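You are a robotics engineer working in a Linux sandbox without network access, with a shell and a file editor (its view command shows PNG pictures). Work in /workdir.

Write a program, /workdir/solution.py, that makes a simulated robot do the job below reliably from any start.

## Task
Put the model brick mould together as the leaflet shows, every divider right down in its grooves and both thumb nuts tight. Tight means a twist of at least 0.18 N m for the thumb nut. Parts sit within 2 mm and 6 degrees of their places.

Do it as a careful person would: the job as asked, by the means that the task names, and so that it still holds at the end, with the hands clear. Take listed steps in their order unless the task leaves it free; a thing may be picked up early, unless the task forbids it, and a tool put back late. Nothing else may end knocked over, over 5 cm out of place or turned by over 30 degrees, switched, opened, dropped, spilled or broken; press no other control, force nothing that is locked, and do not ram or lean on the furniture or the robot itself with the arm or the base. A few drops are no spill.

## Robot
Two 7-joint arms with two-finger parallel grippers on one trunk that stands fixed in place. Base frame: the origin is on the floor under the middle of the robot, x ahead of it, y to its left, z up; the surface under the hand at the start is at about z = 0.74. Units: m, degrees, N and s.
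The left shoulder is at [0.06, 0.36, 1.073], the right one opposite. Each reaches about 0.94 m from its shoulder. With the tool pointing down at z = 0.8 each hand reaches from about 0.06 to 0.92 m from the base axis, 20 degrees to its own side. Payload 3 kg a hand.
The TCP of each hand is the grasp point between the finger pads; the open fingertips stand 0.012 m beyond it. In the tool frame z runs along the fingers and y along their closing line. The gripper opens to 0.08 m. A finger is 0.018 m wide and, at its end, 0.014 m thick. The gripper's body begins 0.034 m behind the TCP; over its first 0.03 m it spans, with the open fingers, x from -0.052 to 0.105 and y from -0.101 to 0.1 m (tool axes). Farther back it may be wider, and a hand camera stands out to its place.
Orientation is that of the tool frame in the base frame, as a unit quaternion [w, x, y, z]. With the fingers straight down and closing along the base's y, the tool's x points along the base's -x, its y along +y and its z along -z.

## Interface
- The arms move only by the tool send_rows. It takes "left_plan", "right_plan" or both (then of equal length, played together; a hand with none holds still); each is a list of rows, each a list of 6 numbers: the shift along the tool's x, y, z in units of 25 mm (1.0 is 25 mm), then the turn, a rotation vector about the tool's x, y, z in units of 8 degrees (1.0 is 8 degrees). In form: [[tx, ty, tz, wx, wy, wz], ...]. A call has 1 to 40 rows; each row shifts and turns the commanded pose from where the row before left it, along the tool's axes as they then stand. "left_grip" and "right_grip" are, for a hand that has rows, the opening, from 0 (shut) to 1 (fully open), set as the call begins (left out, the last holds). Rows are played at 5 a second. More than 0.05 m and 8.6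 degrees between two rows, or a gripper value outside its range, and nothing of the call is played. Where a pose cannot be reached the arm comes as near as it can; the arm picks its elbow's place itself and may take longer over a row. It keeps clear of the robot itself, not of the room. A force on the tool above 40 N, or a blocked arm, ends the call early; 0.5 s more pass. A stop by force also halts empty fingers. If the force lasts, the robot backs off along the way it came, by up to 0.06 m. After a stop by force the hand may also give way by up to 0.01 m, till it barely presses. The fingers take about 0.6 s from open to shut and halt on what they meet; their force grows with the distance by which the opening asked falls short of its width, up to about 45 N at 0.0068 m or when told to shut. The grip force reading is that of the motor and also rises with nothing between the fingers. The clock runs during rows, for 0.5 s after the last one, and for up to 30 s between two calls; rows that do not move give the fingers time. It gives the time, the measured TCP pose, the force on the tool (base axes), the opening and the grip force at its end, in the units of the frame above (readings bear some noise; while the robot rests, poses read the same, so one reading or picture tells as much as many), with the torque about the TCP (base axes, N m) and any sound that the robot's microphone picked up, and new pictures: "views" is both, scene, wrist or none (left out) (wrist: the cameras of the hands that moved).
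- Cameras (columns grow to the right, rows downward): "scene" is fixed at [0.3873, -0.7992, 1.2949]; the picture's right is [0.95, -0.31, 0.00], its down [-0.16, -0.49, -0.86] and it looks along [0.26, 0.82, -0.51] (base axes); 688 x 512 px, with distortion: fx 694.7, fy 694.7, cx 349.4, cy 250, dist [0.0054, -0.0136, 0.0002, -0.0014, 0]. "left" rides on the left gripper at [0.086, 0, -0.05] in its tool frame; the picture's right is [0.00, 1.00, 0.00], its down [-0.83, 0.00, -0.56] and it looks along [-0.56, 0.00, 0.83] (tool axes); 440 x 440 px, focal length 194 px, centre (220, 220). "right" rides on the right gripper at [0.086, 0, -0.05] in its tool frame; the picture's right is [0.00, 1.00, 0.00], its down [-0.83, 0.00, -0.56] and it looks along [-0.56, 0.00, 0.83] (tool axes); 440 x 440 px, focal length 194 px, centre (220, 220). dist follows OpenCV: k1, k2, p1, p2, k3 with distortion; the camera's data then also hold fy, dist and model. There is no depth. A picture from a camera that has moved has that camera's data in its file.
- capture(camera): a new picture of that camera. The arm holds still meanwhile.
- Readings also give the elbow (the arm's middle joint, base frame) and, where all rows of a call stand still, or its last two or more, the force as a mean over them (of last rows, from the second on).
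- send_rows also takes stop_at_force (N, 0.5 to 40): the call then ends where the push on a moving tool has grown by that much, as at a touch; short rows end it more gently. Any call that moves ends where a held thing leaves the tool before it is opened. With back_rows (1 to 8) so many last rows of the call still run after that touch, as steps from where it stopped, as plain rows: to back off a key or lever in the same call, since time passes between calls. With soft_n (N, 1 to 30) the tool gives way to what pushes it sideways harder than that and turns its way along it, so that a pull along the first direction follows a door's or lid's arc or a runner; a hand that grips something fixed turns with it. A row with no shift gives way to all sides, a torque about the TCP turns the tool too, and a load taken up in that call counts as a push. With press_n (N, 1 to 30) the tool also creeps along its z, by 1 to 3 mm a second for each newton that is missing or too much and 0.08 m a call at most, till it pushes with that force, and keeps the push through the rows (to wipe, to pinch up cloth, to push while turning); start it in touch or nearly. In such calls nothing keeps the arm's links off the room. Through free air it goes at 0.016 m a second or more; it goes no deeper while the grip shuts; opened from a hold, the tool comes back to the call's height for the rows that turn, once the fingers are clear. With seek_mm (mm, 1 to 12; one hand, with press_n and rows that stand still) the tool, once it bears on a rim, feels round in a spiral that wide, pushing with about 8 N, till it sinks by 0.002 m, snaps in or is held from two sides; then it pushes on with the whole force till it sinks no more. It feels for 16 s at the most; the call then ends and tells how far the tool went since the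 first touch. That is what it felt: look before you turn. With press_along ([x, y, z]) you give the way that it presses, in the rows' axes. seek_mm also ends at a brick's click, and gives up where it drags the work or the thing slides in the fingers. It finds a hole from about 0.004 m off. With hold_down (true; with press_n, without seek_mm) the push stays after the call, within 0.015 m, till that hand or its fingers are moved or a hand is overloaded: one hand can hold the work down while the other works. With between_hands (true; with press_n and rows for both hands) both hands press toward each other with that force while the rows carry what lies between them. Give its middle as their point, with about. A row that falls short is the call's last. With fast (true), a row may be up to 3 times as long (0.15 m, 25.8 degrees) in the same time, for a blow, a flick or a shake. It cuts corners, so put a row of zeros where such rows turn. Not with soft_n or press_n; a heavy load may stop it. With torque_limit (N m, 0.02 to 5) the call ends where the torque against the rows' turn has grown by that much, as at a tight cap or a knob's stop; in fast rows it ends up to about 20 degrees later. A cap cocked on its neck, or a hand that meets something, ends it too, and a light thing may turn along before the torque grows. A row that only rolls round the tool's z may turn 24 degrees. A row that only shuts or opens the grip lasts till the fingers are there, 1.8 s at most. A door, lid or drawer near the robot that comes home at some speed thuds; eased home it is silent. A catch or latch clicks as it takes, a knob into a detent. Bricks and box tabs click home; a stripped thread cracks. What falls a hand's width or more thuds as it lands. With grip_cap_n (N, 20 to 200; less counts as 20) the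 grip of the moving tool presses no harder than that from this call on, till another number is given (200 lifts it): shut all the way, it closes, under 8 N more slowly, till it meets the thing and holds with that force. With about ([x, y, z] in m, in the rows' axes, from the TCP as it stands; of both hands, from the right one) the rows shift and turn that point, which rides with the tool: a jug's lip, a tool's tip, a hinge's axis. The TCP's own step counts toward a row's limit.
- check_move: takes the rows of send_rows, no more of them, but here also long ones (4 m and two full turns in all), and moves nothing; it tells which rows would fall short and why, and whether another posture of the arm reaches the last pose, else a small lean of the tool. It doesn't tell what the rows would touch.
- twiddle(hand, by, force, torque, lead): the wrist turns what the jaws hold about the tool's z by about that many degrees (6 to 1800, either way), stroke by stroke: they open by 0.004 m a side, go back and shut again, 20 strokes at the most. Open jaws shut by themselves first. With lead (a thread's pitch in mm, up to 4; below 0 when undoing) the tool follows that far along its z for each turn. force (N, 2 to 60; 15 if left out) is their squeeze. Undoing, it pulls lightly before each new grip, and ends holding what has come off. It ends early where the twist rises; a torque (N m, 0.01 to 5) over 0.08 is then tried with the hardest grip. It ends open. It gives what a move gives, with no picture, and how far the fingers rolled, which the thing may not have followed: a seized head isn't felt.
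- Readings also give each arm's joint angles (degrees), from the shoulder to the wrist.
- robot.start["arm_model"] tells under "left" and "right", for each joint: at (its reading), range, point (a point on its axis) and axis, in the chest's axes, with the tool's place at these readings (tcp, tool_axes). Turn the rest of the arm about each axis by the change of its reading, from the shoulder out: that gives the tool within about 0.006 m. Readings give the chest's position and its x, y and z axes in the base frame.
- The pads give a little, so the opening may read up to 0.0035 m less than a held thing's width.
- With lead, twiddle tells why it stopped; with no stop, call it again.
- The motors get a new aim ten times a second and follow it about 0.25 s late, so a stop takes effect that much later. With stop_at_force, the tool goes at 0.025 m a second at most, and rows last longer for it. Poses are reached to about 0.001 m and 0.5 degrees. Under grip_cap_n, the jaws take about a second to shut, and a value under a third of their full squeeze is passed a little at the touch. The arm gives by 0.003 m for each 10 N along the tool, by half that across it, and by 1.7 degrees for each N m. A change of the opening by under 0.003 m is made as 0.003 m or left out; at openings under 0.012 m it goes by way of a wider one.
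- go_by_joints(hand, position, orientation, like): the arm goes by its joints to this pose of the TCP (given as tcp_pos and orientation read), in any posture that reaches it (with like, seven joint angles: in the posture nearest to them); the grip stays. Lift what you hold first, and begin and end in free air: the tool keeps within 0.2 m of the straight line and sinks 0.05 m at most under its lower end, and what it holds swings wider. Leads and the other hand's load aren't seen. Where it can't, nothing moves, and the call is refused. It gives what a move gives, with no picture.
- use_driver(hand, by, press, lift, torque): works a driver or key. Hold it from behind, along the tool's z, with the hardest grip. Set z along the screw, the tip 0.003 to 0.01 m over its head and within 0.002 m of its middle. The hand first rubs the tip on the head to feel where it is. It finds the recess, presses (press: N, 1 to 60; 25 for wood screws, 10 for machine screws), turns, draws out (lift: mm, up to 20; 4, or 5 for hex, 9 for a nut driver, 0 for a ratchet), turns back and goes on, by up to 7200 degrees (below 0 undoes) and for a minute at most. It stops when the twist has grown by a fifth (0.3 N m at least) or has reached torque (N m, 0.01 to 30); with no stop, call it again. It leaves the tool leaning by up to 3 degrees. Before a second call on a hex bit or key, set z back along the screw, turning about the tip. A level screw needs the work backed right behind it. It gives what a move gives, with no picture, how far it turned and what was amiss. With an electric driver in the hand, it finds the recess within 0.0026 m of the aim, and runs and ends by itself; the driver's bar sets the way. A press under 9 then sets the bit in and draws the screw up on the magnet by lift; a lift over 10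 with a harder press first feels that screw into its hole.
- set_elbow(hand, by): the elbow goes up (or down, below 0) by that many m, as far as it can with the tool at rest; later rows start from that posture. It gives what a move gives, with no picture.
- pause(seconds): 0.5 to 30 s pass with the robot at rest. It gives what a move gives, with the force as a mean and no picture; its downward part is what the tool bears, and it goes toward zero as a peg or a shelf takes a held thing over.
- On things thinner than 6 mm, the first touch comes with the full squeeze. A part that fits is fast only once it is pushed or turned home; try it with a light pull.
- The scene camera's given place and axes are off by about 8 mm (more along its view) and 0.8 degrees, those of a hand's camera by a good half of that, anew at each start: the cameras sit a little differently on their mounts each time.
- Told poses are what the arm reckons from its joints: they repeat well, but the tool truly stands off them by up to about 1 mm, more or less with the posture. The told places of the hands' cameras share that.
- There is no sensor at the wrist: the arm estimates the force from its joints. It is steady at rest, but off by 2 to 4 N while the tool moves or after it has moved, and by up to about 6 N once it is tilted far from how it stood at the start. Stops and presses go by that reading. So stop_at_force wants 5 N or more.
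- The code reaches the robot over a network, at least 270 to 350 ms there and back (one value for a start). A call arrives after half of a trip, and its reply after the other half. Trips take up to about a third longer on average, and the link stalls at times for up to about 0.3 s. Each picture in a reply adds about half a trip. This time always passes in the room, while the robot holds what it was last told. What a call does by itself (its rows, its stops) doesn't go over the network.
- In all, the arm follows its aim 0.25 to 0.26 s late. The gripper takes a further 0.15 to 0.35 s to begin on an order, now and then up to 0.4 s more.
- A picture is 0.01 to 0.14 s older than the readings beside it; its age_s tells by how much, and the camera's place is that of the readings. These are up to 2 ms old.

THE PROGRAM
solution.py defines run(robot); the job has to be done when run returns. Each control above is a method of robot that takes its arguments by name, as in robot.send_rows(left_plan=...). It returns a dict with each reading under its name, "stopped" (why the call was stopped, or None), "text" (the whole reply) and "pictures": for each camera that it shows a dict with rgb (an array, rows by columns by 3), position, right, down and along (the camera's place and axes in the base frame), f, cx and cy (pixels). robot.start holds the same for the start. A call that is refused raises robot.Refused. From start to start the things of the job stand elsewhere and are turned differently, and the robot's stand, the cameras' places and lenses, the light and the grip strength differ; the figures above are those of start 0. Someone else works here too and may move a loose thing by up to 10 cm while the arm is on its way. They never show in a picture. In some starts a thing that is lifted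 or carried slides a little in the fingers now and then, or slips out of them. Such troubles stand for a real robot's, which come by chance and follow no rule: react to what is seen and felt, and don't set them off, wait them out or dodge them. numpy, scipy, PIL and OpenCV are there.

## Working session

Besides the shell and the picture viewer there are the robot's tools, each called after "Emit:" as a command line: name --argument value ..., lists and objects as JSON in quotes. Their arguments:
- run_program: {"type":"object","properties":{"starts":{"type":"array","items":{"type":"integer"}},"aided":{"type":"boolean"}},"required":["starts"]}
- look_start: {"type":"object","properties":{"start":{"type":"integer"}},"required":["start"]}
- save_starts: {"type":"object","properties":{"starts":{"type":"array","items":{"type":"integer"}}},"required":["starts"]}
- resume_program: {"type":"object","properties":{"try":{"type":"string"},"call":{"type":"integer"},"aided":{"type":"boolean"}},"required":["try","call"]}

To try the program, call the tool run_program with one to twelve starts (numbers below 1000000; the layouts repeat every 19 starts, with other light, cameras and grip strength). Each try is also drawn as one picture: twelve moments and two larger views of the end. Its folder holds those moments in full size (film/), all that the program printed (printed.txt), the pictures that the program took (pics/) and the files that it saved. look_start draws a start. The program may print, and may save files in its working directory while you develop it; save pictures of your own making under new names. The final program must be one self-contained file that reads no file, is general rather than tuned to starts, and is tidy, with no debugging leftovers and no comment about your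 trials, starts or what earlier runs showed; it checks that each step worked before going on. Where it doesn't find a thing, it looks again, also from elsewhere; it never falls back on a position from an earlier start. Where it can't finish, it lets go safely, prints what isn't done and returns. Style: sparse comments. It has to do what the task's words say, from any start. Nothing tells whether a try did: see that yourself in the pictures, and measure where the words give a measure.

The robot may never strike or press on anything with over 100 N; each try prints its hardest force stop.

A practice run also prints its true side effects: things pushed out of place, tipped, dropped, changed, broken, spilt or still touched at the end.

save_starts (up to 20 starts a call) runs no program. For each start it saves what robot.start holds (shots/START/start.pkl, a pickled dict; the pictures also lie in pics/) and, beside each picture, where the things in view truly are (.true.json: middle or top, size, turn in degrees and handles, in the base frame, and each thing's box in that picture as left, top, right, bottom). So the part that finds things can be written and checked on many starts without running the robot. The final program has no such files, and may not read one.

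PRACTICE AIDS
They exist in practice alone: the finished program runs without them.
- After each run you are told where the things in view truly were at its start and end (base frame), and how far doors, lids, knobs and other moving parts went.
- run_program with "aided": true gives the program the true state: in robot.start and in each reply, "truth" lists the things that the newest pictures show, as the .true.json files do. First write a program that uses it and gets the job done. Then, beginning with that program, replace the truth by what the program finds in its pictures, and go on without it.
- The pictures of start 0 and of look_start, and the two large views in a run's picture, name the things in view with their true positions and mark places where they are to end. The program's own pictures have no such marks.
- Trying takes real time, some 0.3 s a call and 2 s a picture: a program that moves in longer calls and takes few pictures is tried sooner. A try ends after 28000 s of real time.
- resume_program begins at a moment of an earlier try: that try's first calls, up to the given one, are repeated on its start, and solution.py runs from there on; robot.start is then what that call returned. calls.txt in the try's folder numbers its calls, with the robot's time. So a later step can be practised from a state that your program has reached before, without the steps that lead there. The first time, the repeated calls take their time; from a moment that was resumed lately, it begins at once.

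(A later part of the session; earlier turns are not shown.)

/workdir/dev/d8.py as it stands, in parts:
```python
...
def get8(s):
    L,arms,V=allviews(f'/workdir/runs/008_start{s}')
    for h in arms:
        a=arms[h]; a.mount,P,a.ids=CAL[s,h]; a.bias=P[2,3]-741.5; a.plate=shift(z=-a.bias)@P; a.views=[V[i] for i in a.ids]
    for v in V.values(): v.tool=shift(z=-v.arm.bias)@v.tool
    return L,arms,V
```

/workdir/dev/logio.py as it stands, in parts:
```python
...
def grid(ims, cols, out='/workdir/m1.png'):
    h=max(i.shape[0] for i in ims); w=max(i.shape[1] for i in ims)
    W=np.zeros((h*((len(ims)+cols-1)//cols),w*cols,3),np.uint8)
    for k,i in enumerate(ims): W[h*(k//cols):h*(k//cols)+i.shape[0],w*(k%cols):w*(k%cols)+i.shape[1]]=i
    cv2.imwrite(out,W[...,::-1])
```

```bash
cd /workdir; cat src/c_view.py src/d_arm.py
```

```text
# ---------------------------------------------------------------- pictures

MOUNT = shift(86, 0, -50) @ turn('y', -34.2) @ turn('z', 90)


def hand_boxes(gap):
    g = gap / 2
    return np.array([[[-60, -105, -120], [36, 105, -33]]] + [
        np.sort(np.array([[-x, s * (g + y0), z0], [x, s * (g + y1), z1]]), 0) for s in (-1, 1)
        for x, y0, y1, z0, z1 in ((10, 0, 16.5, -9, 13), (11, 4, 24, -20, -6), (12, 6, 28, -40, -17))])


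class View:
    """One picture of a hand camera. `tool` is the hand's told pose at that moment."""

    def __init__(self, arm, picture, gap):
        self.arm, self.gap, self.rgb = arm, gap, picture['rgb']
        axes = np.array([picture[k] for k in ('right', 'down', 'along')]).T
        told = frame(Rotation.from_matrix(axes).as_matrix(), np.array(picture['position']) * 1000)
        self.tool = shift(z=-arm.bias) @ told @ inv(MOUNT)
        self.f, self.centre = picture['f'], np.array([picture['cx'], picture['cy']]) - 0.5
        self.smooth = cv2.GaussianBlur(self.rgb.astype(np.float32), (0, 0), 0.6)
        self.size = np.array(self.rgb.shape[1::-1])
        self.drift = np.eye(4)

    @property
    def hand(self):
        return self.tool @ self.drift

    @property
    def camera(self):
        return self.hand @ self.arm.mount

    def project(self, X):
        q = apply(inv(self.camera), X)
        return q[..., :2] / np.maximum(q[..., 2:], 1.0) * self.f + self.centre

    def rays(self, uv):
        uv = np.asarray(uv, float)
        return np.concatenate([(uv - self.centre) / self.f, np.ones(uv.shape[:-1] + (1,))], -1) @ self.camera[:3, :3].T

    def ground(self, uv, z):
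        eye, d = self.camera[:3, 3], self.rays(uv)
        return eye + d * (z - eye[2]) / np.minimum(d[..., 2:], -1e-3)

    def sees(self, X, others=(), border=4, fingers=True):
        eye, uv = self.camera[:3, 3], self.project(X)
        ok = ((uv > border) & (uv < self.size - 1 - border)).all(1) & (apply(inv(self.camera), X)[:, 2] > 15)
        hand = hand_boxes(self.gap)[:None if fingers else 1]
        for boxes, pose in [(hand, self.hand)] + [(s.boxes, T) for s, T in others]:
            back = inv(pose)
            ok[ok] = ~hidden(apply(back, eye), apply(back, X[ok]), boxes)
        return ok

    def outline(self, shape, pose, others=(), fingers=True):
        """Visible edge points: place in the shape, pixel, outward normal, and whether on the outline."""
        eye = self.camera[:3, 3]
        points, along, out, rim = shape.edges(apply(inv(pose), eye))
        ok = self.sees(apply(pose, points + 0.25 * out), [(shape, pose), *others], fingers=fingers)
        points, along, out, rim = points[ok], along[ok], out[ok], rim[ok]
        uv = self.project(apply(pose, points))
        t = self.project(apply(pose, points + 0.1 * along)) - uv
        length = norm(t, axis=1) * 10 * shape.pitch
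        n = np.c_[-t[:, 1], t[:, 0]] / (norm(t, axis=1, keepdims=True) + 1e-9)
        n *= np.where(((self.project(apply(pose, points + 0.1 * out)) - uv) * n).sum(1) < 0, -1, 1)[:, None]
        ok = length > 0.4
        return points[ok], uv[ok], n[ok], rim[ok], np.minimum(length[ok], 3.0) / 3.0

    def profiles(self, image, uv, n, offsets):
        t = np.c_[-n[:, 1], n[:, 0]]
        total = 0
        for s in (-1.0, 0.0, 1.0):
            at = (uv + s * t)[:, None] + offsets[None, :, None] * n[:, None]
            total = total + cv2.remap(image, at.astype(np.float32), None, cv2.INTER_CUBIC, borderMode=cv2.BORDER_REPLICATE)
        return total.reshape(len(uv), len(offsets), -1) / 3

    def snap_to_edges(self, uv, n, reach):
        """Offset along n to the most likely edge, and that edge's contrast."""
        offsets = np.arange(-reach - 1.5, reach + 1.51, 0.5)
        p = self.profiles(self.smooth, uv, n, offsets)
        slope, offsets = norm(p[:, 2:] - p[:, :-2], axis=2), offsets[1:-1]
        mid = slope[:, 1:-1]
        peak = (mid >= slope[:, :-2]) & (mid > slope[:, 2:])
        merit = peak * np.minimum(mid, 20 + 0.25 * mid) * np.exp(-(offsets[1:-1] / reach) ** 2)
        k, rows = merit.argmax(1) + 1, np.arange(len(uv))
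        a, b, c = slope[rows, k - 1], slope[rows, k], slope[rows, k + 1]
        fine = 0.25 * (a - c) / np.minimum(a - 2 * b + c, -1e-6)
        return offsets[k] + np.clip(fine, -0.25, 0.25), b * (merit.max(1) > 0)

    def pull(self, X, n):
        """Pixels along n for each mm that X moves."""
        q = apply(inv(self.camera), X)
        g = np.c_[n, -(n * q[:, :2]).sum(1) / q[:, 2]] * self.f / q[:, 2:]
        return g @ self.camera[:3, :3].T


def jacobian(g, X, pose):
    """Change of the pixel offsets when the points X ride on a small twist of `pose`."""
    g = g @ pose[:3, :3]
    return np.c_[g, np.cross(apply(inv(pose), X), g) * np.pi / 180]


def measure(view, shape, pose, others, reach, fingers=True):
    points, uv, n, rim, share = view.outline(shape, pose, others, fingers)
    if not len(points):
        return np.zeros((0, 3)), np.zeros((0, 3)), np.zeros(0), np.zeros(0), np.zeros(0)
    offset, contrast = view.snap_to_edges(uv, n, reach)
    weight = share * np.clip((contrast - 4) / 12, 0, 1) / (1 + (offset / (0.3 * reach)) ** 2) ** 2
    X = apply(pose, points)
    return X, view.pull(X, n), offset, weight, share


def pad_edges(view):
    """Edges of the black finger pads: place in the base frame, pixel, outward normal."""
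    g, rows = view.gap / 2, []
    for s in (-1, 1):
        rows += [(9.3, s * (g + 9.4), z, 0, s, 0) for z in np.arange(-2, 9.5, 1.5)]
        rows += [(9.3, s * (g + y), 11.0, 0, 0, 1) for y in range(2, 8)]
        rows += [(-8.8, s * (g + y), -3.7, 0, 0, -1) for y in range(2, 7)]
    points, out = np.hsplit(np.array(rows), 2)
    pixel = lambda X: view.project(apply(view.hand, X))
    uv = pixel(points)
    t = pixel(points + 0.1 * np.cross(out, [1, 0, 0])) - uv
    n = np.c_[-t[:, 1], t[:, 0]] / norm(t, axis=1, keepdims=True)
    return apply(view.hand, points), uv, n * np.sign(((pixel(points + 0.1 * out) - uv) * n).sum(1))[:, None]


def lookup(image, uv):
    flat = uv.reshape(-1, uv.shape[-2], 2).astype(np.float32)
    return cv2.remap(image, flat, None, cv2.INTER_LINEAR, borderMode=cv2.BORDER_REPLICATE).reshape(uv.shape[:-1])


def rough_mount(views):
    """Moves the camera on its mount until the finger pads fall where the pictures show them."""
    arm = views[0].arm
    for span, step, side in ((14, 1.0, 2.0), (1.5, 0.25, 1.2)):
        moves = np.array(list(itertools.product(np.arange(-span, span + 0.01, step), repeat=3)))
        score = 0
        for view in views:
            X, _, n = pad_edges(view)
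            uv = view.project(X[None] - (moves @ view.hand[:3, :3].T)[:, None])
            light = np.log(view.smooth.mean(2) + 20)
            score += np.clip(lookup(light, uv + side * n) - lookup(light, uv - side * n), -0.5, 1.2).mean(1)
        arm.mount = shift(*moves[score.argmax()]) @ arm.mount


def calibrate(views, plate):
    """Fits camera mount and plate pose together to the plate's and the pads' edges."""
    arm, start = views[0].arm, plate
    sigma = np.r_[50, 50, 2, 0.03, 0.03, 20, [6] * 3, [0.6] * 3, ([0.3] * 3 + [0.02] * 3) * len(views)]
    for reach in (8, 8, 6, 6, 4, 4, 3, 3, 2, 2, 2, 2):
        state = np.concatenate([untwist(inv(start) @ plate), untwist(inv(MOUNT) @ arm.mount)]
                               + [untwist(v.drift) for v in views])
        H, b = np.diag(sigma ** -2.0), -state / sigma ** 2
        for i, view in enumerate(views):
            X, g, offset, weight, _ = measure(view, PLATE, plate, (), reach)
            J = np.zeros((len(X), len(b)))
            J[:, :6], J[:, 6:12] = jacobian(g, X, plate), -jacobian(g, X, view.camera)
            J[:, 12 + 6 * i:18 + 6 * i] = -jacobian(g, X, view.hand)
            weight = weight * (2 / reach) ** 2
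            H, b = H + J.T @ (J * weight[:, None]), b + J.T @ (weight * offset)
            X, uv, n = pad_edges(view)
            offset, contrast = view.snap_to_edges(uv, n, 3)
            weight = np.clip((contrast - 8) / 12, 0, 1) / (1 + offset ** 2) ** 2
            J = -jacobian(view.pull(X, n), X, view.camera)
            H[6:12, 6:12] += J.T @ (J * weight[:, None])
            b[6:12] += J.T @ (weight * offset)
        d = np.linalg.solve(H, b)
        plate, arm.mount = plate @ twist(d[:6]), arm.mount @ twist(d[6:12])
        for i, view in enumerate(views):
            view.drift = view.drift @ twist(d[12 + 6 * i:18 + 6 * i])
    return plate


def fit(views, shape, pose, others, sigma, reaches=(6, 4, 3, 2, 2), held=False):
    """Fits a pose, in the hand's frame if held, to the edges. Also gives the share of them found."""
    start, sigma = pose, np.array(sigma, float)
    for reach in reaches:
        H, b = np.diag(sigma ** -2), -untwist(inv(start) @ pose) / sigma ** 2
        found, wanted = 0, 1e-6
        for view in views:
            place = view.hand @ pose if held else pose
            X, g, offset, weight, share = measure(view, shape, place, others, reach)
            found, wanted = found + share[weight > 0.15 * share].sum(), wanted + share.sum()
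            J, weight = jacobian(g, X, place), weight * (2 / reach) ** 2
            H, b = H + J.T @ (J * weight[:, None]), b + J.T @ (weight * offset)
        pose = pose @ twist(np.linalg.solve(H, b))
    return pose, found / wanted


# ---------------------------------------------------------------- arms

ROW = np.array([25, 25, 25, 8, 8, 8.0])


class Arm:
    """Rows count from the pose last commanded, so the arm keeps that pose as `aim`."""

    def __init__(self, robot, name):
        self.robot, self.name = robot, name
        self.side = 1 if name == 'left' else -1
        self.shoulder = np.array([60.0, 360 * self.side, 1073])
        self.mount, self.bias = MOUNT, 0.0
        self.read(robot.start)
        self.aim = self.pose

    def read(self, reply):
        w, *xyz = reply[self.name + '_orientation']
        place = np.array(reply[self.name + '_tcp_pos']) * 1000 - [0, 0, self.bias]
        self.pose = frame(Rotation.from_quat([*xyz, w]).as_matrix(), place)
        self.gap = reply[self.name + '_finger_gap'] * 1000
        self.force = np.array(reply[self.name + '_ft_force'])
        self.reply = reply
        return reply

    def middle_yaw(self, T):
        d = T[:3, 3] - self.shoulder
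        return np.degrees(np.arctan2(d[1], d[0])) - 45 * self.side

    def posture(self, T):
        """Place, yaw within the wrist's range, and lean about the yawed x and y."""
        up = T @ DOWN
        axis = np.cross([0, 0, 1], up[:3, 2])
        lean = axis / max(norm(axis), 1e-9) * slant(up)
        middle = self.middle_yaw(T)
        yaw = middle + wrap(heading(twist(np.r_[0, 0, 0, -lean]) @ up) - middle)
        return np.r_[T[:3, 3], yaw, apply(turn('z', -yaw), lean)[:2]]

    def slack(self, T):
        """How many mm of reach are left at this pose; negative beyond the wrist's range, too."""
        d = T[:3, 3] - 207 * T[:3, 2] - self.shoulder
        a = d @ T[:3, 2]
        wrist = 155 - abs(self.posture(T)[3] - self.middle_yaw(T))
        return min(719.4 - np.hypot(a, norm(d - a * T[:3, 2]) - 88), 2 * wrist)

    def route(self, start, goal, step):
        a, b = self.posture(start), self.posture(goal)
        n = int(max(1, np.ceil(norm((b - a)[:3]) / step), np.ceil((abs(b - a)[3] + norm((b - a)[4:])) / 8)))
        return [upright(*q[:4]) @ twist(np.r_[0, 0, 0, q[4:], 0]) @ DOWN for q in np.linspace(a, b, n + 1)[1:]]

    def play(self, poses, grip=None, **options):
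        """Sends the hand through these poses. True if nothing stopped it."""
        if grip is not None:
            options[self.name + '_grip'] = float(np.clip(grip / 80, 0, 1))
        for i in range(0, len(poses), 40):
            part = poses[i:i + 40]
            rows = [(untwist(inv(a) @ b) / ROW).tolist() for a, b in zip([self.aim] + part, part)]
            reply = self.read(self.robot.send_rows(**{self.name + '_plan': rows}, **options))
            self.aim = part[-1]
            if reply['stopped'] or 'press_n' in options or norm((self.pose - self.aim)[:3, 3]) > 8:
                self.aim = self.pose
            if reply['stopped']:
                return False
        return True

    def go(self, *goals, step=40, **options):
        poses = [self.aim]
        for goal in goals:
            poses += self.route(poses[-1], goal, step)
        return self.play(poses[1:] + poses[-1:], **options)

    def grip(self, opening):
        self.play([self.aim] * 3, grip=opening)

    def look(self, free=True):
        view = View(self, self.robot.capture(camera=self.name)['pictures'][self.name], self.gap)
        if free:
            self.aim = view.tool
        return view


def viewpoint(target, yaw, distance, pitch=0.0, roll=0.0):
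    """The hand pose whose camera looks at the target from that distance."""
    camera = upright(*target, yaw) @ DOWN @ turn('y', pitch) @ turn('x', roll) @ frame(MOUNT[:3, :3])
    return camera @ shift(z=-distance) @ inv(MOUNT)
```

```bash
cd /workdir; cat dev/e5.py dev/rec.py dev/logio.py dev/viz.py dev/col.py dev/d8.py dev/s5.py dev/mk.sh dev/calls.py
```

```text
np.set_printoptions(precision=2, suppress=True, linewidth=200)
def dbg(*a):
    with open('dbg.txt','a') as f: print(*a,file=f)
def tpose(t): return upright(t['centre'][0]*1000,t['centre'][1]*1000,t['foot_top_z'][0]*1000,t['yaw']+(90 if 'bar' in t['name'] else 0))
SPH=Shape([box(184,14,0,10)])
def run(robot):
    robot=Recorder(robot)
    L,R=Arm(robot,'left'),Arm(robot,'right')
    T=robot.start['truth']
    g=lambda n:sorted([tpose(t) for t in T if t['name']==n],key=lambda P:P[0,3])
    P=g('mould plate')[0]
    home={L:upright(480,400,980,0)@DOWN,R:upright(480,-400,980,0)@DOWN}
    L.go(home[L]);R.go(home[R])
    def see(a,p,yaw,dist,pitch,gap=80):
        V=viewpoint(p,yaw,dist,pitch)
        while a.slack(V)<12:
            d=V[:3,3]-a.shoulder; d[2]=0; V[:3,3]-=d/norm(d)*5
        low=min(apply(V,[[105,100,-34],[105,-100,-34],[0,0,12],[-52,0,-34]])[:,2])
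        if low<815: V[2,3]+=815-low
        if not a.go(V,grip=gap): dbg('stop',a.reply['stopped'])
        return a.look()
    for a in (R,L):
        sg=-a.side
        vs=[see(a,P[:3,3]+[off[0],off[1]*sg,16],yaw*sg,dist,pitch,gap) for off,yaw,dist,pitch,gap in [((-20,0),0,190,0,80),((-20,-40),-45,190,-10,40),((0,-40),30,150,-25,80),((0,-40),90,170,-25,80)]]
        rough_mount(vs[:1]); a.plate=calibrate(vs,P); dbg(a.name,a.plate[:3,3],heading(a.plate)); a.go(home[a])
    built=[]
    def high(T,z=865): return shift(z=z-T[2,3])@T
    def do(a,name,S,X,Q,Gs,width,entry,holder=None,close=0):
        dbg('==',name,a.name)
        best=max(((min(a.slack(X@G),a.slack(a.plate@Q@s@G),40)-0.02*abs(a.posture(X@G)[3]-a.posture(a.plate@Q@s@G)[3])-slant(G@DOWN)*.5,i,j) for i,G in enumerate(Gs) for j,s in enumerate([np.eye(4)]+([turn('z',180)] if S is not RAIL else []))))
        G=Gs[best[1]]; Q=Q@turn('z',180*best[2]); dbg('slack',best)
        yaw=a.posture(X@G)[3]; a.go(high(a.aim,max(a.aim[2,3],865)))
        c=apply(X,S.middle); v1=see(a,c,yaw+(50 if yaw*a.side>0 else -50)*-a.side,130,-5)
        op=min(80,width+24)
        a.go(high(X@G,840),X@G@shift(z=-35),grip=op); v2=a.look()
        oth=[(holder,X)] if holder else []
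        X,q=fit([v1,v2],S,X,oth,[5,5,1.5,.2,.2,4]); dbg('pick',X[:3,3],heading(X),'%.2f'%q)
        ok=a.go(X@G@shift(z=-20),X@G,step=8); a.grip(close); dbg(ok,'gap',a.gap,a.reply[a.name+'_grip_force'],a.force)
        Hd=inv(G)
        ok=a.go(shift(z=20)@a.aim,step=6) and a.go(high(a.aim)); dbg('lift',ok,a.gap,a.force); v=a.look()
        sig=[3,.3,3,.5,3,.5] if abs(G[0,0])>.7 else [.3,3,3,3,.5,.5]
        H1,q=fit([v],S,Hd,[],sig,held=True); dbg('held',untwist(inv(Hd)@H1),'%.2f'%q); Hd=H1
        ok=a.go(high(a.plate@Q@inv(Hd)),shift(z=entry+5)@a.plate@Q@inv(Hd),step=25); dbg('carry',ok,a.gap,a.reply['stopped']); v=a.look()
        ctx=[(s,a.plate@t) for s,t in built]
        P2,q=fit([v],PLATE,a.plate,ctx+[(S,v.hand@Hd)],[2,2,.5,.05,.05,1],(3,2,2,2)); dbg('plate',untwist(inv(a.plate)@P2),'%.2f'%q); a.plate=P2
        H2,q=fit([v],S,inv(G),[],sig,held=True); dbg('held',untwist(G@H2),'%.2f'%q); Hd=H2
        goal=a.plate@Q@inv(Hd)
        a.go(shift(z=entry+1.5)@goal,step=3); f0=a.force.copy()
        for z in list(np.arange(entry-1,-0.1,-max(1.5,entry/6)))+[0,-1,-2]:
            ok=a.go(shift(z=z)@goal,step=1,stop_at_force=8)
            dbg('  z %.1f'%z,ok,'at',apply(inv(a.plate@Q),apply(a.pose,Hd[:3,3])),'F',(a.force-f0)@a.plate[:3,:3],a.reply['text'][:0] if ok else a.reply['stopped'])
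            if not ok or (a.force-f0)[2]>12: break
        if S is NUT:
            for k in range(3):
                r=a.read(robot.twiddle(hand=a.name,by=1800,lead=1.25,torque=0.3)); dbg(r['text'][:500].replace('\n','|'),'at',apply(inv(a.plate@Q),apply(a.pose,Hd[:3,3])))
                if r['stopped']: break
            a.aim=a.pose; a.grip(40)
        else:
            a.look(False); a.grip(min(80,a.gap+(4 if S is RAIL else 10))); dbg('open',a.gap,a.force-f0)
        a.go(shift(z=25)@a.aim,step=8); v=a.look(); a.go(high(a.aim))
        built.append((S,Q))
        F,q=fit([v],S,a.plate@Q,ctx+[(PLATE,a.plate)],[2,2,2,1,1,1],(3,2,2,2)); dbg('end',untwist(inv(a.plate@Q)@F),'%.2f'%q)
    def fam(z,yaws,rolls=(0,)): return [turn('z',y)@shift(z=z)@turn('x',r)@DOWN for y in yaws for r in rolls]
    do(L,'spine',SPINE,g('slotted spine')[0],shift(z=12),fam(27,(0,180)),4,4,SPH); L.go(home[L])
    for X,Q in zip(g('side rail'),(shift(0,-25,12),shift(0,25,12)@turn('z',180))):
        do(R,'rail',RAIL,X,Q,fam(31,(0,180),(0,-8,8) if X[0,3]<780 else (-10,10)),12,4)
    R.go(home[R])
    for X,x in zip(g('mould divider'),SLOTS): do(L,'divider',DIVIDER,X,shift(x,0,16)@turn('z',90),fam(39,(90,-90)),20,25,HOLDER)
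    L.go(home[L])
    for X,x in zip(g('clamp bar'),STUDS): do(R,'bar',BAR,X,shift(x,0,37)@turn('z',90),fam(13.5,(90,-90)),74,18)
    for X,x in zip(g('thumb nut'),STUDS): do(R,'nut',NUT,X,shift(x,0,46),fam(26,(90,)),26,9)
    R.go(home[R])

class Recorder:
    """dev only: logs calls and replies"""
    def __init__(self, robot):
        self._r = robot; self.log = []; self.Refused = robot.Refused
        self.start = robot.start
        self._add('start', {}, robot.start)
    def _add(self, name, k, r):
        d = {a: b for a, b in r.items() if a != 'pictures'}
        d['pictures'] = {c: {**p, 'rgb': cv2.imencode('.png', p['rgb'])[1]} for c, p in (r.get('pictures') or {}).items()}
        import pickle
        with open('log.pkl', 'ab') as f: pickle.dump((name, k, d), f)
    def __getattr__(self, name):
        def f(**k):
            r = getattr(self._r, name)(**k); self._add(name, k, r); return r
        return f
import pickle, cv2, glob, numpy as np
np.set_printoptions(precision=2, suppress=True, linewidth=200)
def rundir(n):
    return n if isinstance(n,str) and '/' in n else glob.glob('/workdir/runs/%03d_*' % int(n))[0]
def load(n):
    out = []
    with open(rundir(n) + '/log.pkl', 'rb') as f:
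        while True:
            try: e = pickle.load(f)
            except EOFError: break
            for p in e[2]['pictures'].values(): p['rgb'] = cv2.imdecode(p['rgb'], 1)
            out.append(e)
    return out
def grid(ims, cols, out='/workdir/m1.png'):
    h=max(i.shape[0] for i in ims); w=max(i.shape[1] for i in ims)
    W=np.zeros((h*((len(ims)+cols-1)//cols),w*cols,3),np.uint8)
    for k,i in enumerate(ims): W[h*(k//cols):h*(k//cols)+i.shape[0],w*(k%cols):w*(k%cols)+i.shape[1]]=i
    cv2.imwrite(out,W[...,::-1])
import sys; sys.path[:0]=['/workdir/dev','/workdir/src']
from logio import *
import types
def lib(files=None):
    import os; files=files or sorted(f[:-3] for f in os.listdir('/workdir/src') if f.endswith('.py'))
    src=''.join(open(f'/workdir/src/{f}.py').read() for f in files)
    m=types.ModuleType('lib'); exec(compile(src,'lib','exec'),m.__dict__); return m
def draw(view,items,scale=2,crop=None,fingers=True):
    im=cv2.resize(view.rgb,None,fx=scale,fy=scale,interpolation=cv2.INTER_CUBIC)
    for k,(s,T) in enumerate(items):
        _,uv,n,rim,_=view.outline(s,T,[x for j,x in enumerate(items) if j!=k],fingers)[:5]
        for (u,v),r in zip((uv+0.5)*scale-0.5,rim):
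            cv2.circle(im,(int(u*8+.5),int(v*8+.5)),6,(255,0,0) if r else (0,255,0),-1,cv2.LINE_AA,3)
    if crop is not None: im=im[crop[1]*scale:crop[3]*scale,crop[0]*scale:crop[2]*scale]
    return im
def views_of(m,L):
    arms={h:types.SimpleNamespace(mount=m.MOUNT.copy(),name=h,bias=0.0) for h in('left','right')}
    V=[]
    for n,k,r in L:
        if 'left_finger_gap' in r: last=r
        for h,p in r['pictures'].items():
            if h in arms: V.append(m.View(arms[h],p,last[h+'_finger_gap']*1000))
    return arms,V
from viz import *
sys.path.insert(0,'/workdir'); import tab,time
m=lib(); globals().update({k:v for k,v in m.__dict__.items() if not k.startswith('__')})
def truth_items(T):
    out=[]
    for t in T:
        S={'mould plate':PLATE,'slotted spine':SPINE,'mould divider':DIVIDER,'side rail':RAIL,'clamp bar':BAR,'thumb nut':NUT}.get(t['name'])
        if S: out.append((S,upright(t['centre'][0]*1000,t['centre'][1]*1000,t['foot_top_z'][0]*1000,t['yaw']+(90 if S is BAR else 0))))
    return out
if __name__=='__main__':
  ims=[]
  for s in (4,0,2,11,13,17):
    L=load(f'runs/005_start{s}'); arms,V=views_of(m,L); V=V[2:]; items=truth_items(L[0][2]['truth'])
    for h in arms:
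        vs=[v for v in V if v.arm.name==h and v.gap>3]; t=time.time()
        rough_mount(vs[:1]); a=untwist(inv(MOUNT)@arms[h].mount); P=calibrate(vs,items[0][1]); b=untwist(inv(MOUNT)@arms[h].mount)
        P4=calibrate([vs[i] for i in (0,1,3,5)],P)
        print(s,h,a[:3],b,P[:3,3],'4 views:',untwist(inv(P)@P4)[[0,1,2,5]],untwist(inv(MOUNT)@arms[h].mount)-b,'%.1f'%(time.time()-t))
        if s in (0,11,17):
            v=vs[0]; f=v.smooth+6; u=np.log(f[...,0]/f[...,1]); w=np.log(f[...,2]/f[...,1]); u-=np.median(u[:120]); w-=np.median(w[:120])
            ims+=[v.rgb,np.clip(np.dstack([128+u*200,128+(u+w)*400,128+w*100]),0,255).astype(np.uint8)]
  grid(ims,4)
from s5 import *
CAL=pickle.load(open('/workdir/dev/cal8.pkl','rb')); STARTS=sorted({s for s,_ in CAL})
def get8(s):
    L,arms,V=allviews(f'/workdir/runs/008_start{s}')
    for h in arms:
        a=arms[h]; a.mount,P,a.ids=CAL[s,h]; a.bias=P[2,3]-741.5; a.plate=shift(z=-a.bias)@P; a.views=[V[i] for i in a.ids]
    for v in V.values(): v.tool=shift(z=-v.arm.bias)@v.tool
    return L,arms,V
from col import *
def allviews(run):
    L=load(run); arms={h:types.SimpleNamespace(mount=MOUNT.copy(),name=h,bias=0.0) for h in('left','right')}; V={}
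    for i,(n,k,r) in enumerate(L):
        if 'left_finger_gap' in r: last=r
        for h,p in r['pictures'].items():
            if h in arms and i: V[i]=View(arms[h],p,last[h+'_finger_gap']*1000); V[i].truth=r.get('truth')
    return L,arms,V
if __name__=='__main__':
  L,arms,V=allviews(7); P=truth_items(L[0][2]['truth'])[0][1]
  for ids in ((4,6,8,10),(13,15,17,19)):
    vs=[V[i] for i in ids]; rough_mount(vs[:1]); calibrate(vs,P)
  def fam(z,y): return turn('z',y)@shift(z=z)@DOWN
  ims=[]
  for i,S,G in ((104,DIVIDER,fam(39,90)),(106,DIVIDER,fam(39,90)),(133,DIVIDER,fam(39,90)),(238,BAR,fam(13.5,90)),(265,BAR,fam(13.5,90)),(287,NUT,fam(26,90))):
    v=V[i]; F,q=fit([v],S,inv(G),[],[.3,3,3,3,.5,.5],held=True)
    v.rgb=(255*(v.rgb/255)**0.7).astype(np.uint8)
    ims.append(draw(v,[(S,v.hand@F)],5,(160,240,280,360)) if S is not BAR else draw(v,[(S,v.hand@F)],3,(120,220,320,420)))
  grid(ims,3)
#!/bin/bash
# mk.sh extra-files: builds solution.py from src plus dev extras
cd /workdir; cat src/*.py "$@" > solution.py; python3 -m py_compile solution.py
from logio import *
import sys,re
L=load(sys.argv[1]); a,b=int(sys.argv[2]),int(sys.argv[3])
for i,(n,k,r) in enumerate(L):
    if not a<=i<=b: continue
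    h=k.get('hand') or k.get('camera') or ('left' if 'left_plan' in k else 'right')
    extra=[l for l in r['text'].split('\n') if not re.match(r'(time|left_|right_|chest|picture|.*\.png)',l)]
    print(i,n,h[0],{x:y for x,y in k.items() if 'plan' not in x and x not in('camera','hand')},len(k.get(h+'_plan',[])) or '',*([r['time'],np.array(r[h+'_tcp_pos'])*1000,r[h+'_ft_force'],'gap %.1f'%(r[h+'_finger_gap']*1000)] if 'time' in r and h+'_tcp_pos' in r else []),r['stopped'] or '',' '.join(extra)[:int(sys.argv[4]) if len(sys.argv)>4 else 250])
```

View /workdir/start0/pics/000_scene.png

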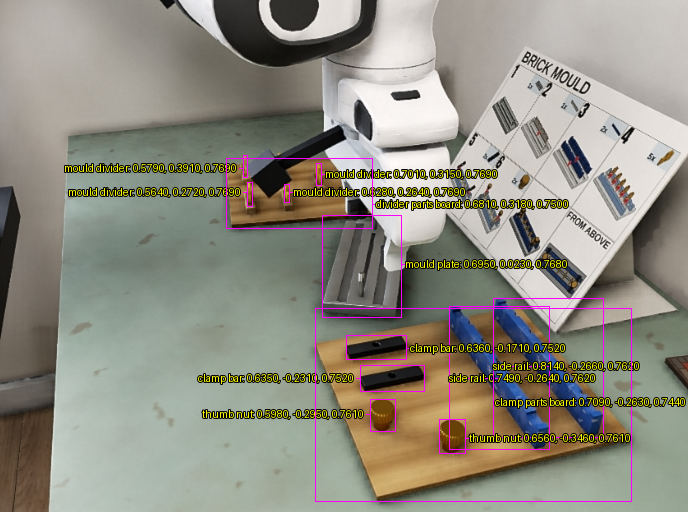

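```bash
cd /workdir; cat dev/e6.py; export OMP_NUM_THREADS=1 OPENBLAS_NUM_THREADS=1; cat > dev/t1.py <<'E'
from d8 import *
L,arms,V=get8(3)
ims=[v.rgb for h in ('right','left') for v in arms[h].views]
grid(ims,4)
for t in L[0][2]['truth']: print(t)
E
python3 dev/t1.py | cut -c1-260; ls runs/007_start7 runs/008_start3
```

```text
np.set_printoptions(precision=1, suppress=True, linewidth=200)
def dbg(*a):
    with open('dbg.txt','a') as f: print(*a,file=f)
def tpose(t): return upright(t['centre'][0]*1000,t['centre'][1]*1000,t['foot_top_z'][0]*1000,t['yaw']+(90 if 'bar' in t['name'] else 0))
def run(robot):
    robot=Recorder(robot)
    L,R=Arm(robot,'left'),Arm(robot,'right')
    T=robot.start['truth']
    g=lambda n,T=T:sorted([tpose(t) for t in T if t['name']==n],key=lambda P:P[0,3])
    P=g('mould plate')[0]
    home={L:upright(480,400,980,0)@DOWN,R:upright(480,-400,980,0)@DOWN}
    L.go(home[L]);R.go(home[R])
    def see(a,p,yaw,dist,pitch,gap=80):
        V=viewpoint(p,yaw,dist,pitch)
        while a.slack(V)<12:
            d=V[:3,3]-a.shoulder; d[2]=0; V[:3,3]-=d/norm(d)*5
        if not a.go(V,grip=gap): dbg('stop',a.reply['stopped'])
        return a.look()
    for a in (R,L):
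        sg=-a.side
        see(a,[680,40,750],0,330,0)
        for off,yaw,dist,pitch,gap in [((-20,0),0,190,0,80),((-20,-40),-45,190,-10,40),((0,-40),30,160,-25,80),((0,-40),90,170,-25,80)]: see(a,P[:3,3]+[off[0],off[1]*sg,16],yaw*sg,dist,pitch,gap)
        for yaw in (75,0,-75): see(a,[710,P[1,3]+285*a.side,750],yaw*sg,270,0)
        a.go(home[a])
    def high(T,z=865): return shift(z=z-T[2,3])@T
    def near(name,p):
        tr=[e for e in [last[0]] if e][0]
        c=[t for t in tr if t['name']==name]
        return min(c,key=lambda t:norm(np.array(t['centre'])*1000-p)) if c else None
    last=[T]
    def look(a):
        r=robot.capture(camera=a.name); a.aim=View(a,r['pictures'][a.name],a.gap).tool; last[0]=r['truth']
    def do(a,name,S,X,Gs,width):
        G=max(Gs,key=lambda G:min(a.slack(X@G),30)-0.02*abs(a.posture(X@G)[3])-slant(G@DOWN)*.5)
        if a.slack(X@G)<10: dbg(name,'out of reach'); return
        for k in range(3):
            a.go(high(a.aim,max(a.aim[2,3],865)),high(X@G),X@G@shift(z=-35),grip=min(80,width+24)); look(a)
            t=near(name,apply(X,S.middle)); Y=tpose(t)
            if norm((Y-X)[:3,3])<2.5: break
            dbg(name,'MOVED',(Y-X)[:3,3],t['yaw'],t['tilt']); X=Y
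            if t['tilt']>5 or a.slack(X@G)<10: return
        ok=a.go(X@G@shift(z=-20),X@G,step=8,stop_at_force=10)
        if not ok: dbg(name,'descent',a.reply['stopped']); a.go(high(a.aim)); return
        a.grip(0); gap=a.gap; A=a.aim; Hd=inv(X@G)@X
        if abs(gap-width)>3: dbg(name,'missed',gap); a.grip(width+10); a.go(high(a.aim)); return
        B=high(upright(P[0,3]-30,P[1,3]+40*a.side,865,a.posture(A)[3])@DOWN)
        rel=[]
        for stage,goals,step in (('lift',[shift(z=20)@A],6),('up',[high(A)],20),('carry',[B],30),('down',[high(B,835)],10)):
            ok=a.go(*goals,step=step)
            if not ok:
                dbg(name,'DROP?',stage,a.reply['stopped'][:70],a.pose[:3,3]-A[:3,3],a.gap); p=a.pose[:3,3].copy()
                for yaw in (50,0,-50): see(a,[p[0],p[1],750],yaw,220,0)
                look(a); t=near(name,p); dbg('   lies',t); return
            if stage in('up','down'):
                look(a); t=near(name,a.pose[:3,3]); rel.append((apply(inv(a.aim),np.array(t['centre'])*1000)-apply(Hd,S.middle),t['tilt'],a.gap))
        dbg(name,'gap %.1f'%gap,*[x for r in rel for x in r])
        ok=a.go(high(a.aim),high(A),shift(z=14)@A,step=30)
        if not ok: dbg(name,'DROP? back',a.reply['stopped'][:70],a.pose[:3,3]-A[:3,3]); look(a); dbg('   lies',near(name,a.pose[:3,3])); return
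        a.go(shift(z=.5)@A,step=4,stop_at_force=8); a.grip(min(80,width+14)); a.go(shift(z=20)@a.aim,high(a.aim),step=15)
    def fam(z,yaws,rolls=(0,)): return [turn('z',y)@shift(z=z)@turn('x',r)@DOWN for y in yaws for r in rolls]
    do(L,'slotted spine',SPINE,g('slotted spine')[0],fam(26,(0,180)),4)
    for X in g('mould divider'): do(L,'mould divider',DIVIDER,X,fam(38,(90,-90)),20)
    L.go(home[L])
    for X in g('side rail'): do(R,'side rail',RAIL,X,[G for G in fam(30,(0,180),(0,-10,10)) if (X@G)[1,0]<0 and (X[0,3]<790 or (X@G)[0,2]>0.1)],12)
    for X in g('clamp bar'): do(R,'clamp bar',BAR,X,fam(13,(90,-90)),74)
    for X in g('thumb nut'): do(R,'thumb nut',NUT,X,fam(25,(90,)),26)
    R.go(home[R])
{'name': 'mould plate', 'centre': [0.66, 0.075, 0.768], 'size': [0.24, 0.1, 0.055], 'yaw': -110.0, 'tilt': 0, 'foot_top_z': [0.74, 0.795]}
{'name': 'slotted spine', 'centre': [0.79, 0.36, 0.764], 'size': [0.169, 0.004, 0.029], 'yaw': -89.0, 'tilt': 0, 'foot_top_z': [0.75, 0.779]}
{'name': 'mould divider', 'centre': [0.584, 0.416, 0.769], 'size': [0.045, 0.004, 0.039], 'yaw': -89.0, 'tilt': 0, 'foot_top_z': [0.75, 0.789]}
{'name': 'mould divider', 'centre': [0.586, 0.296, 0.769], 'size': [0.045, 0.004, 0.039], 'yaw': -89.0, 'tilt': 0, 'foot_top_z': [0.75, 0.789]}
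{'name': 'mould divider', 'centre': [0.649, 0.417, 0.769], 'size': [0.045, 0.004, 0.039], 'yaw': -89.0, 'tilt': 0, 'foot_top_z': [0.75, 0.789]}
{'name': 'mould divider', 'centre': [0.651, 0.297, 0.769], 'size': [0.045, 0.004, 0.039], 'yaw': -89.0, 'tilt': 0, 'foot_top_z': [0.75, 0.789]}
{'name': 'mould divider', 'centre': [0.715, 0.358, 0.769], 'size': [0.045, 0.004, 0.039], 'yaw': -89.0, 'tilt': 0, 'foot_top_z': [0.75, 0.789]}
{'name': 'side rail', 'centre': [0.755, -0.237, 0.762], 'size': [0.226, 0.012, 0.029], 'yaw': -91.0, 'tilt': 0, 'foot_top_z': [0.748, 0.777]}
{'name': 'clamp bar', 'centre': [0.642, -0.145, 0.752], 'size': [0.018, 0.074, 0.009], 'yaw': -91.0, 'tilt': 0, 'foot_top_z': [0.748, 0.757]}
{'name': 'side rail', 'centre': [0.82, -0.238, 0.762], 'size': [0.226, 0.012, 0.029], 'yaw': -91.0, 'tilt': 0, 'foot_top_z': [0.748, 0.777]}
{'name': 'clamp bar', 'centre': [0.641, -0.205, 0.752], 'size': [0.018, 0.074, 0.009], 'yaw': -91.0, 'tilt': 0, 'foot_top_z': [0.748, 0.757]}
{'name': 'thumb nut', 'centre': [0.605, -0.269, 0.761], 'size': [0.026, 0.026, 0.027], 'yaw': -91.0, 'tilt': 0, 'foot_top_z': [0.748, 0.775]}
{'name': 'thumb nut', 'centre': [0.664, -0.32, 0.761], 'size': [0.026, 0.026, 0.027], 'yaw': -91.0, 'tilt': 0, 'foot_top_z': [0.748, 0.775]}
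{'name': 'divider parts board', 'centre': [0.695, 0.358, 0.75], 'size': [0.25, 0.29, 0.02], 'yaw': -89.0, 'tilt': 0, 'foot_top_z': [0.74, 0.76]}
{'name': 'clamp parts board', 'centre': [0.715, -0.236, 0.744], 'size': [0.25, 0.29, 0.008], 'yaw': -91.0, 'tilt': 0, 'foot_top_z': [0.74, 0.748]}
runs/007_start7:
calls.txt
dbg.txt
film
film.png
log.pkl
pics
printed.txt
solution.py

runs/008_start3:
calls.txt
dbg.txt
film
film.png
log.pkl
pics
printed.txt
solution.py
```

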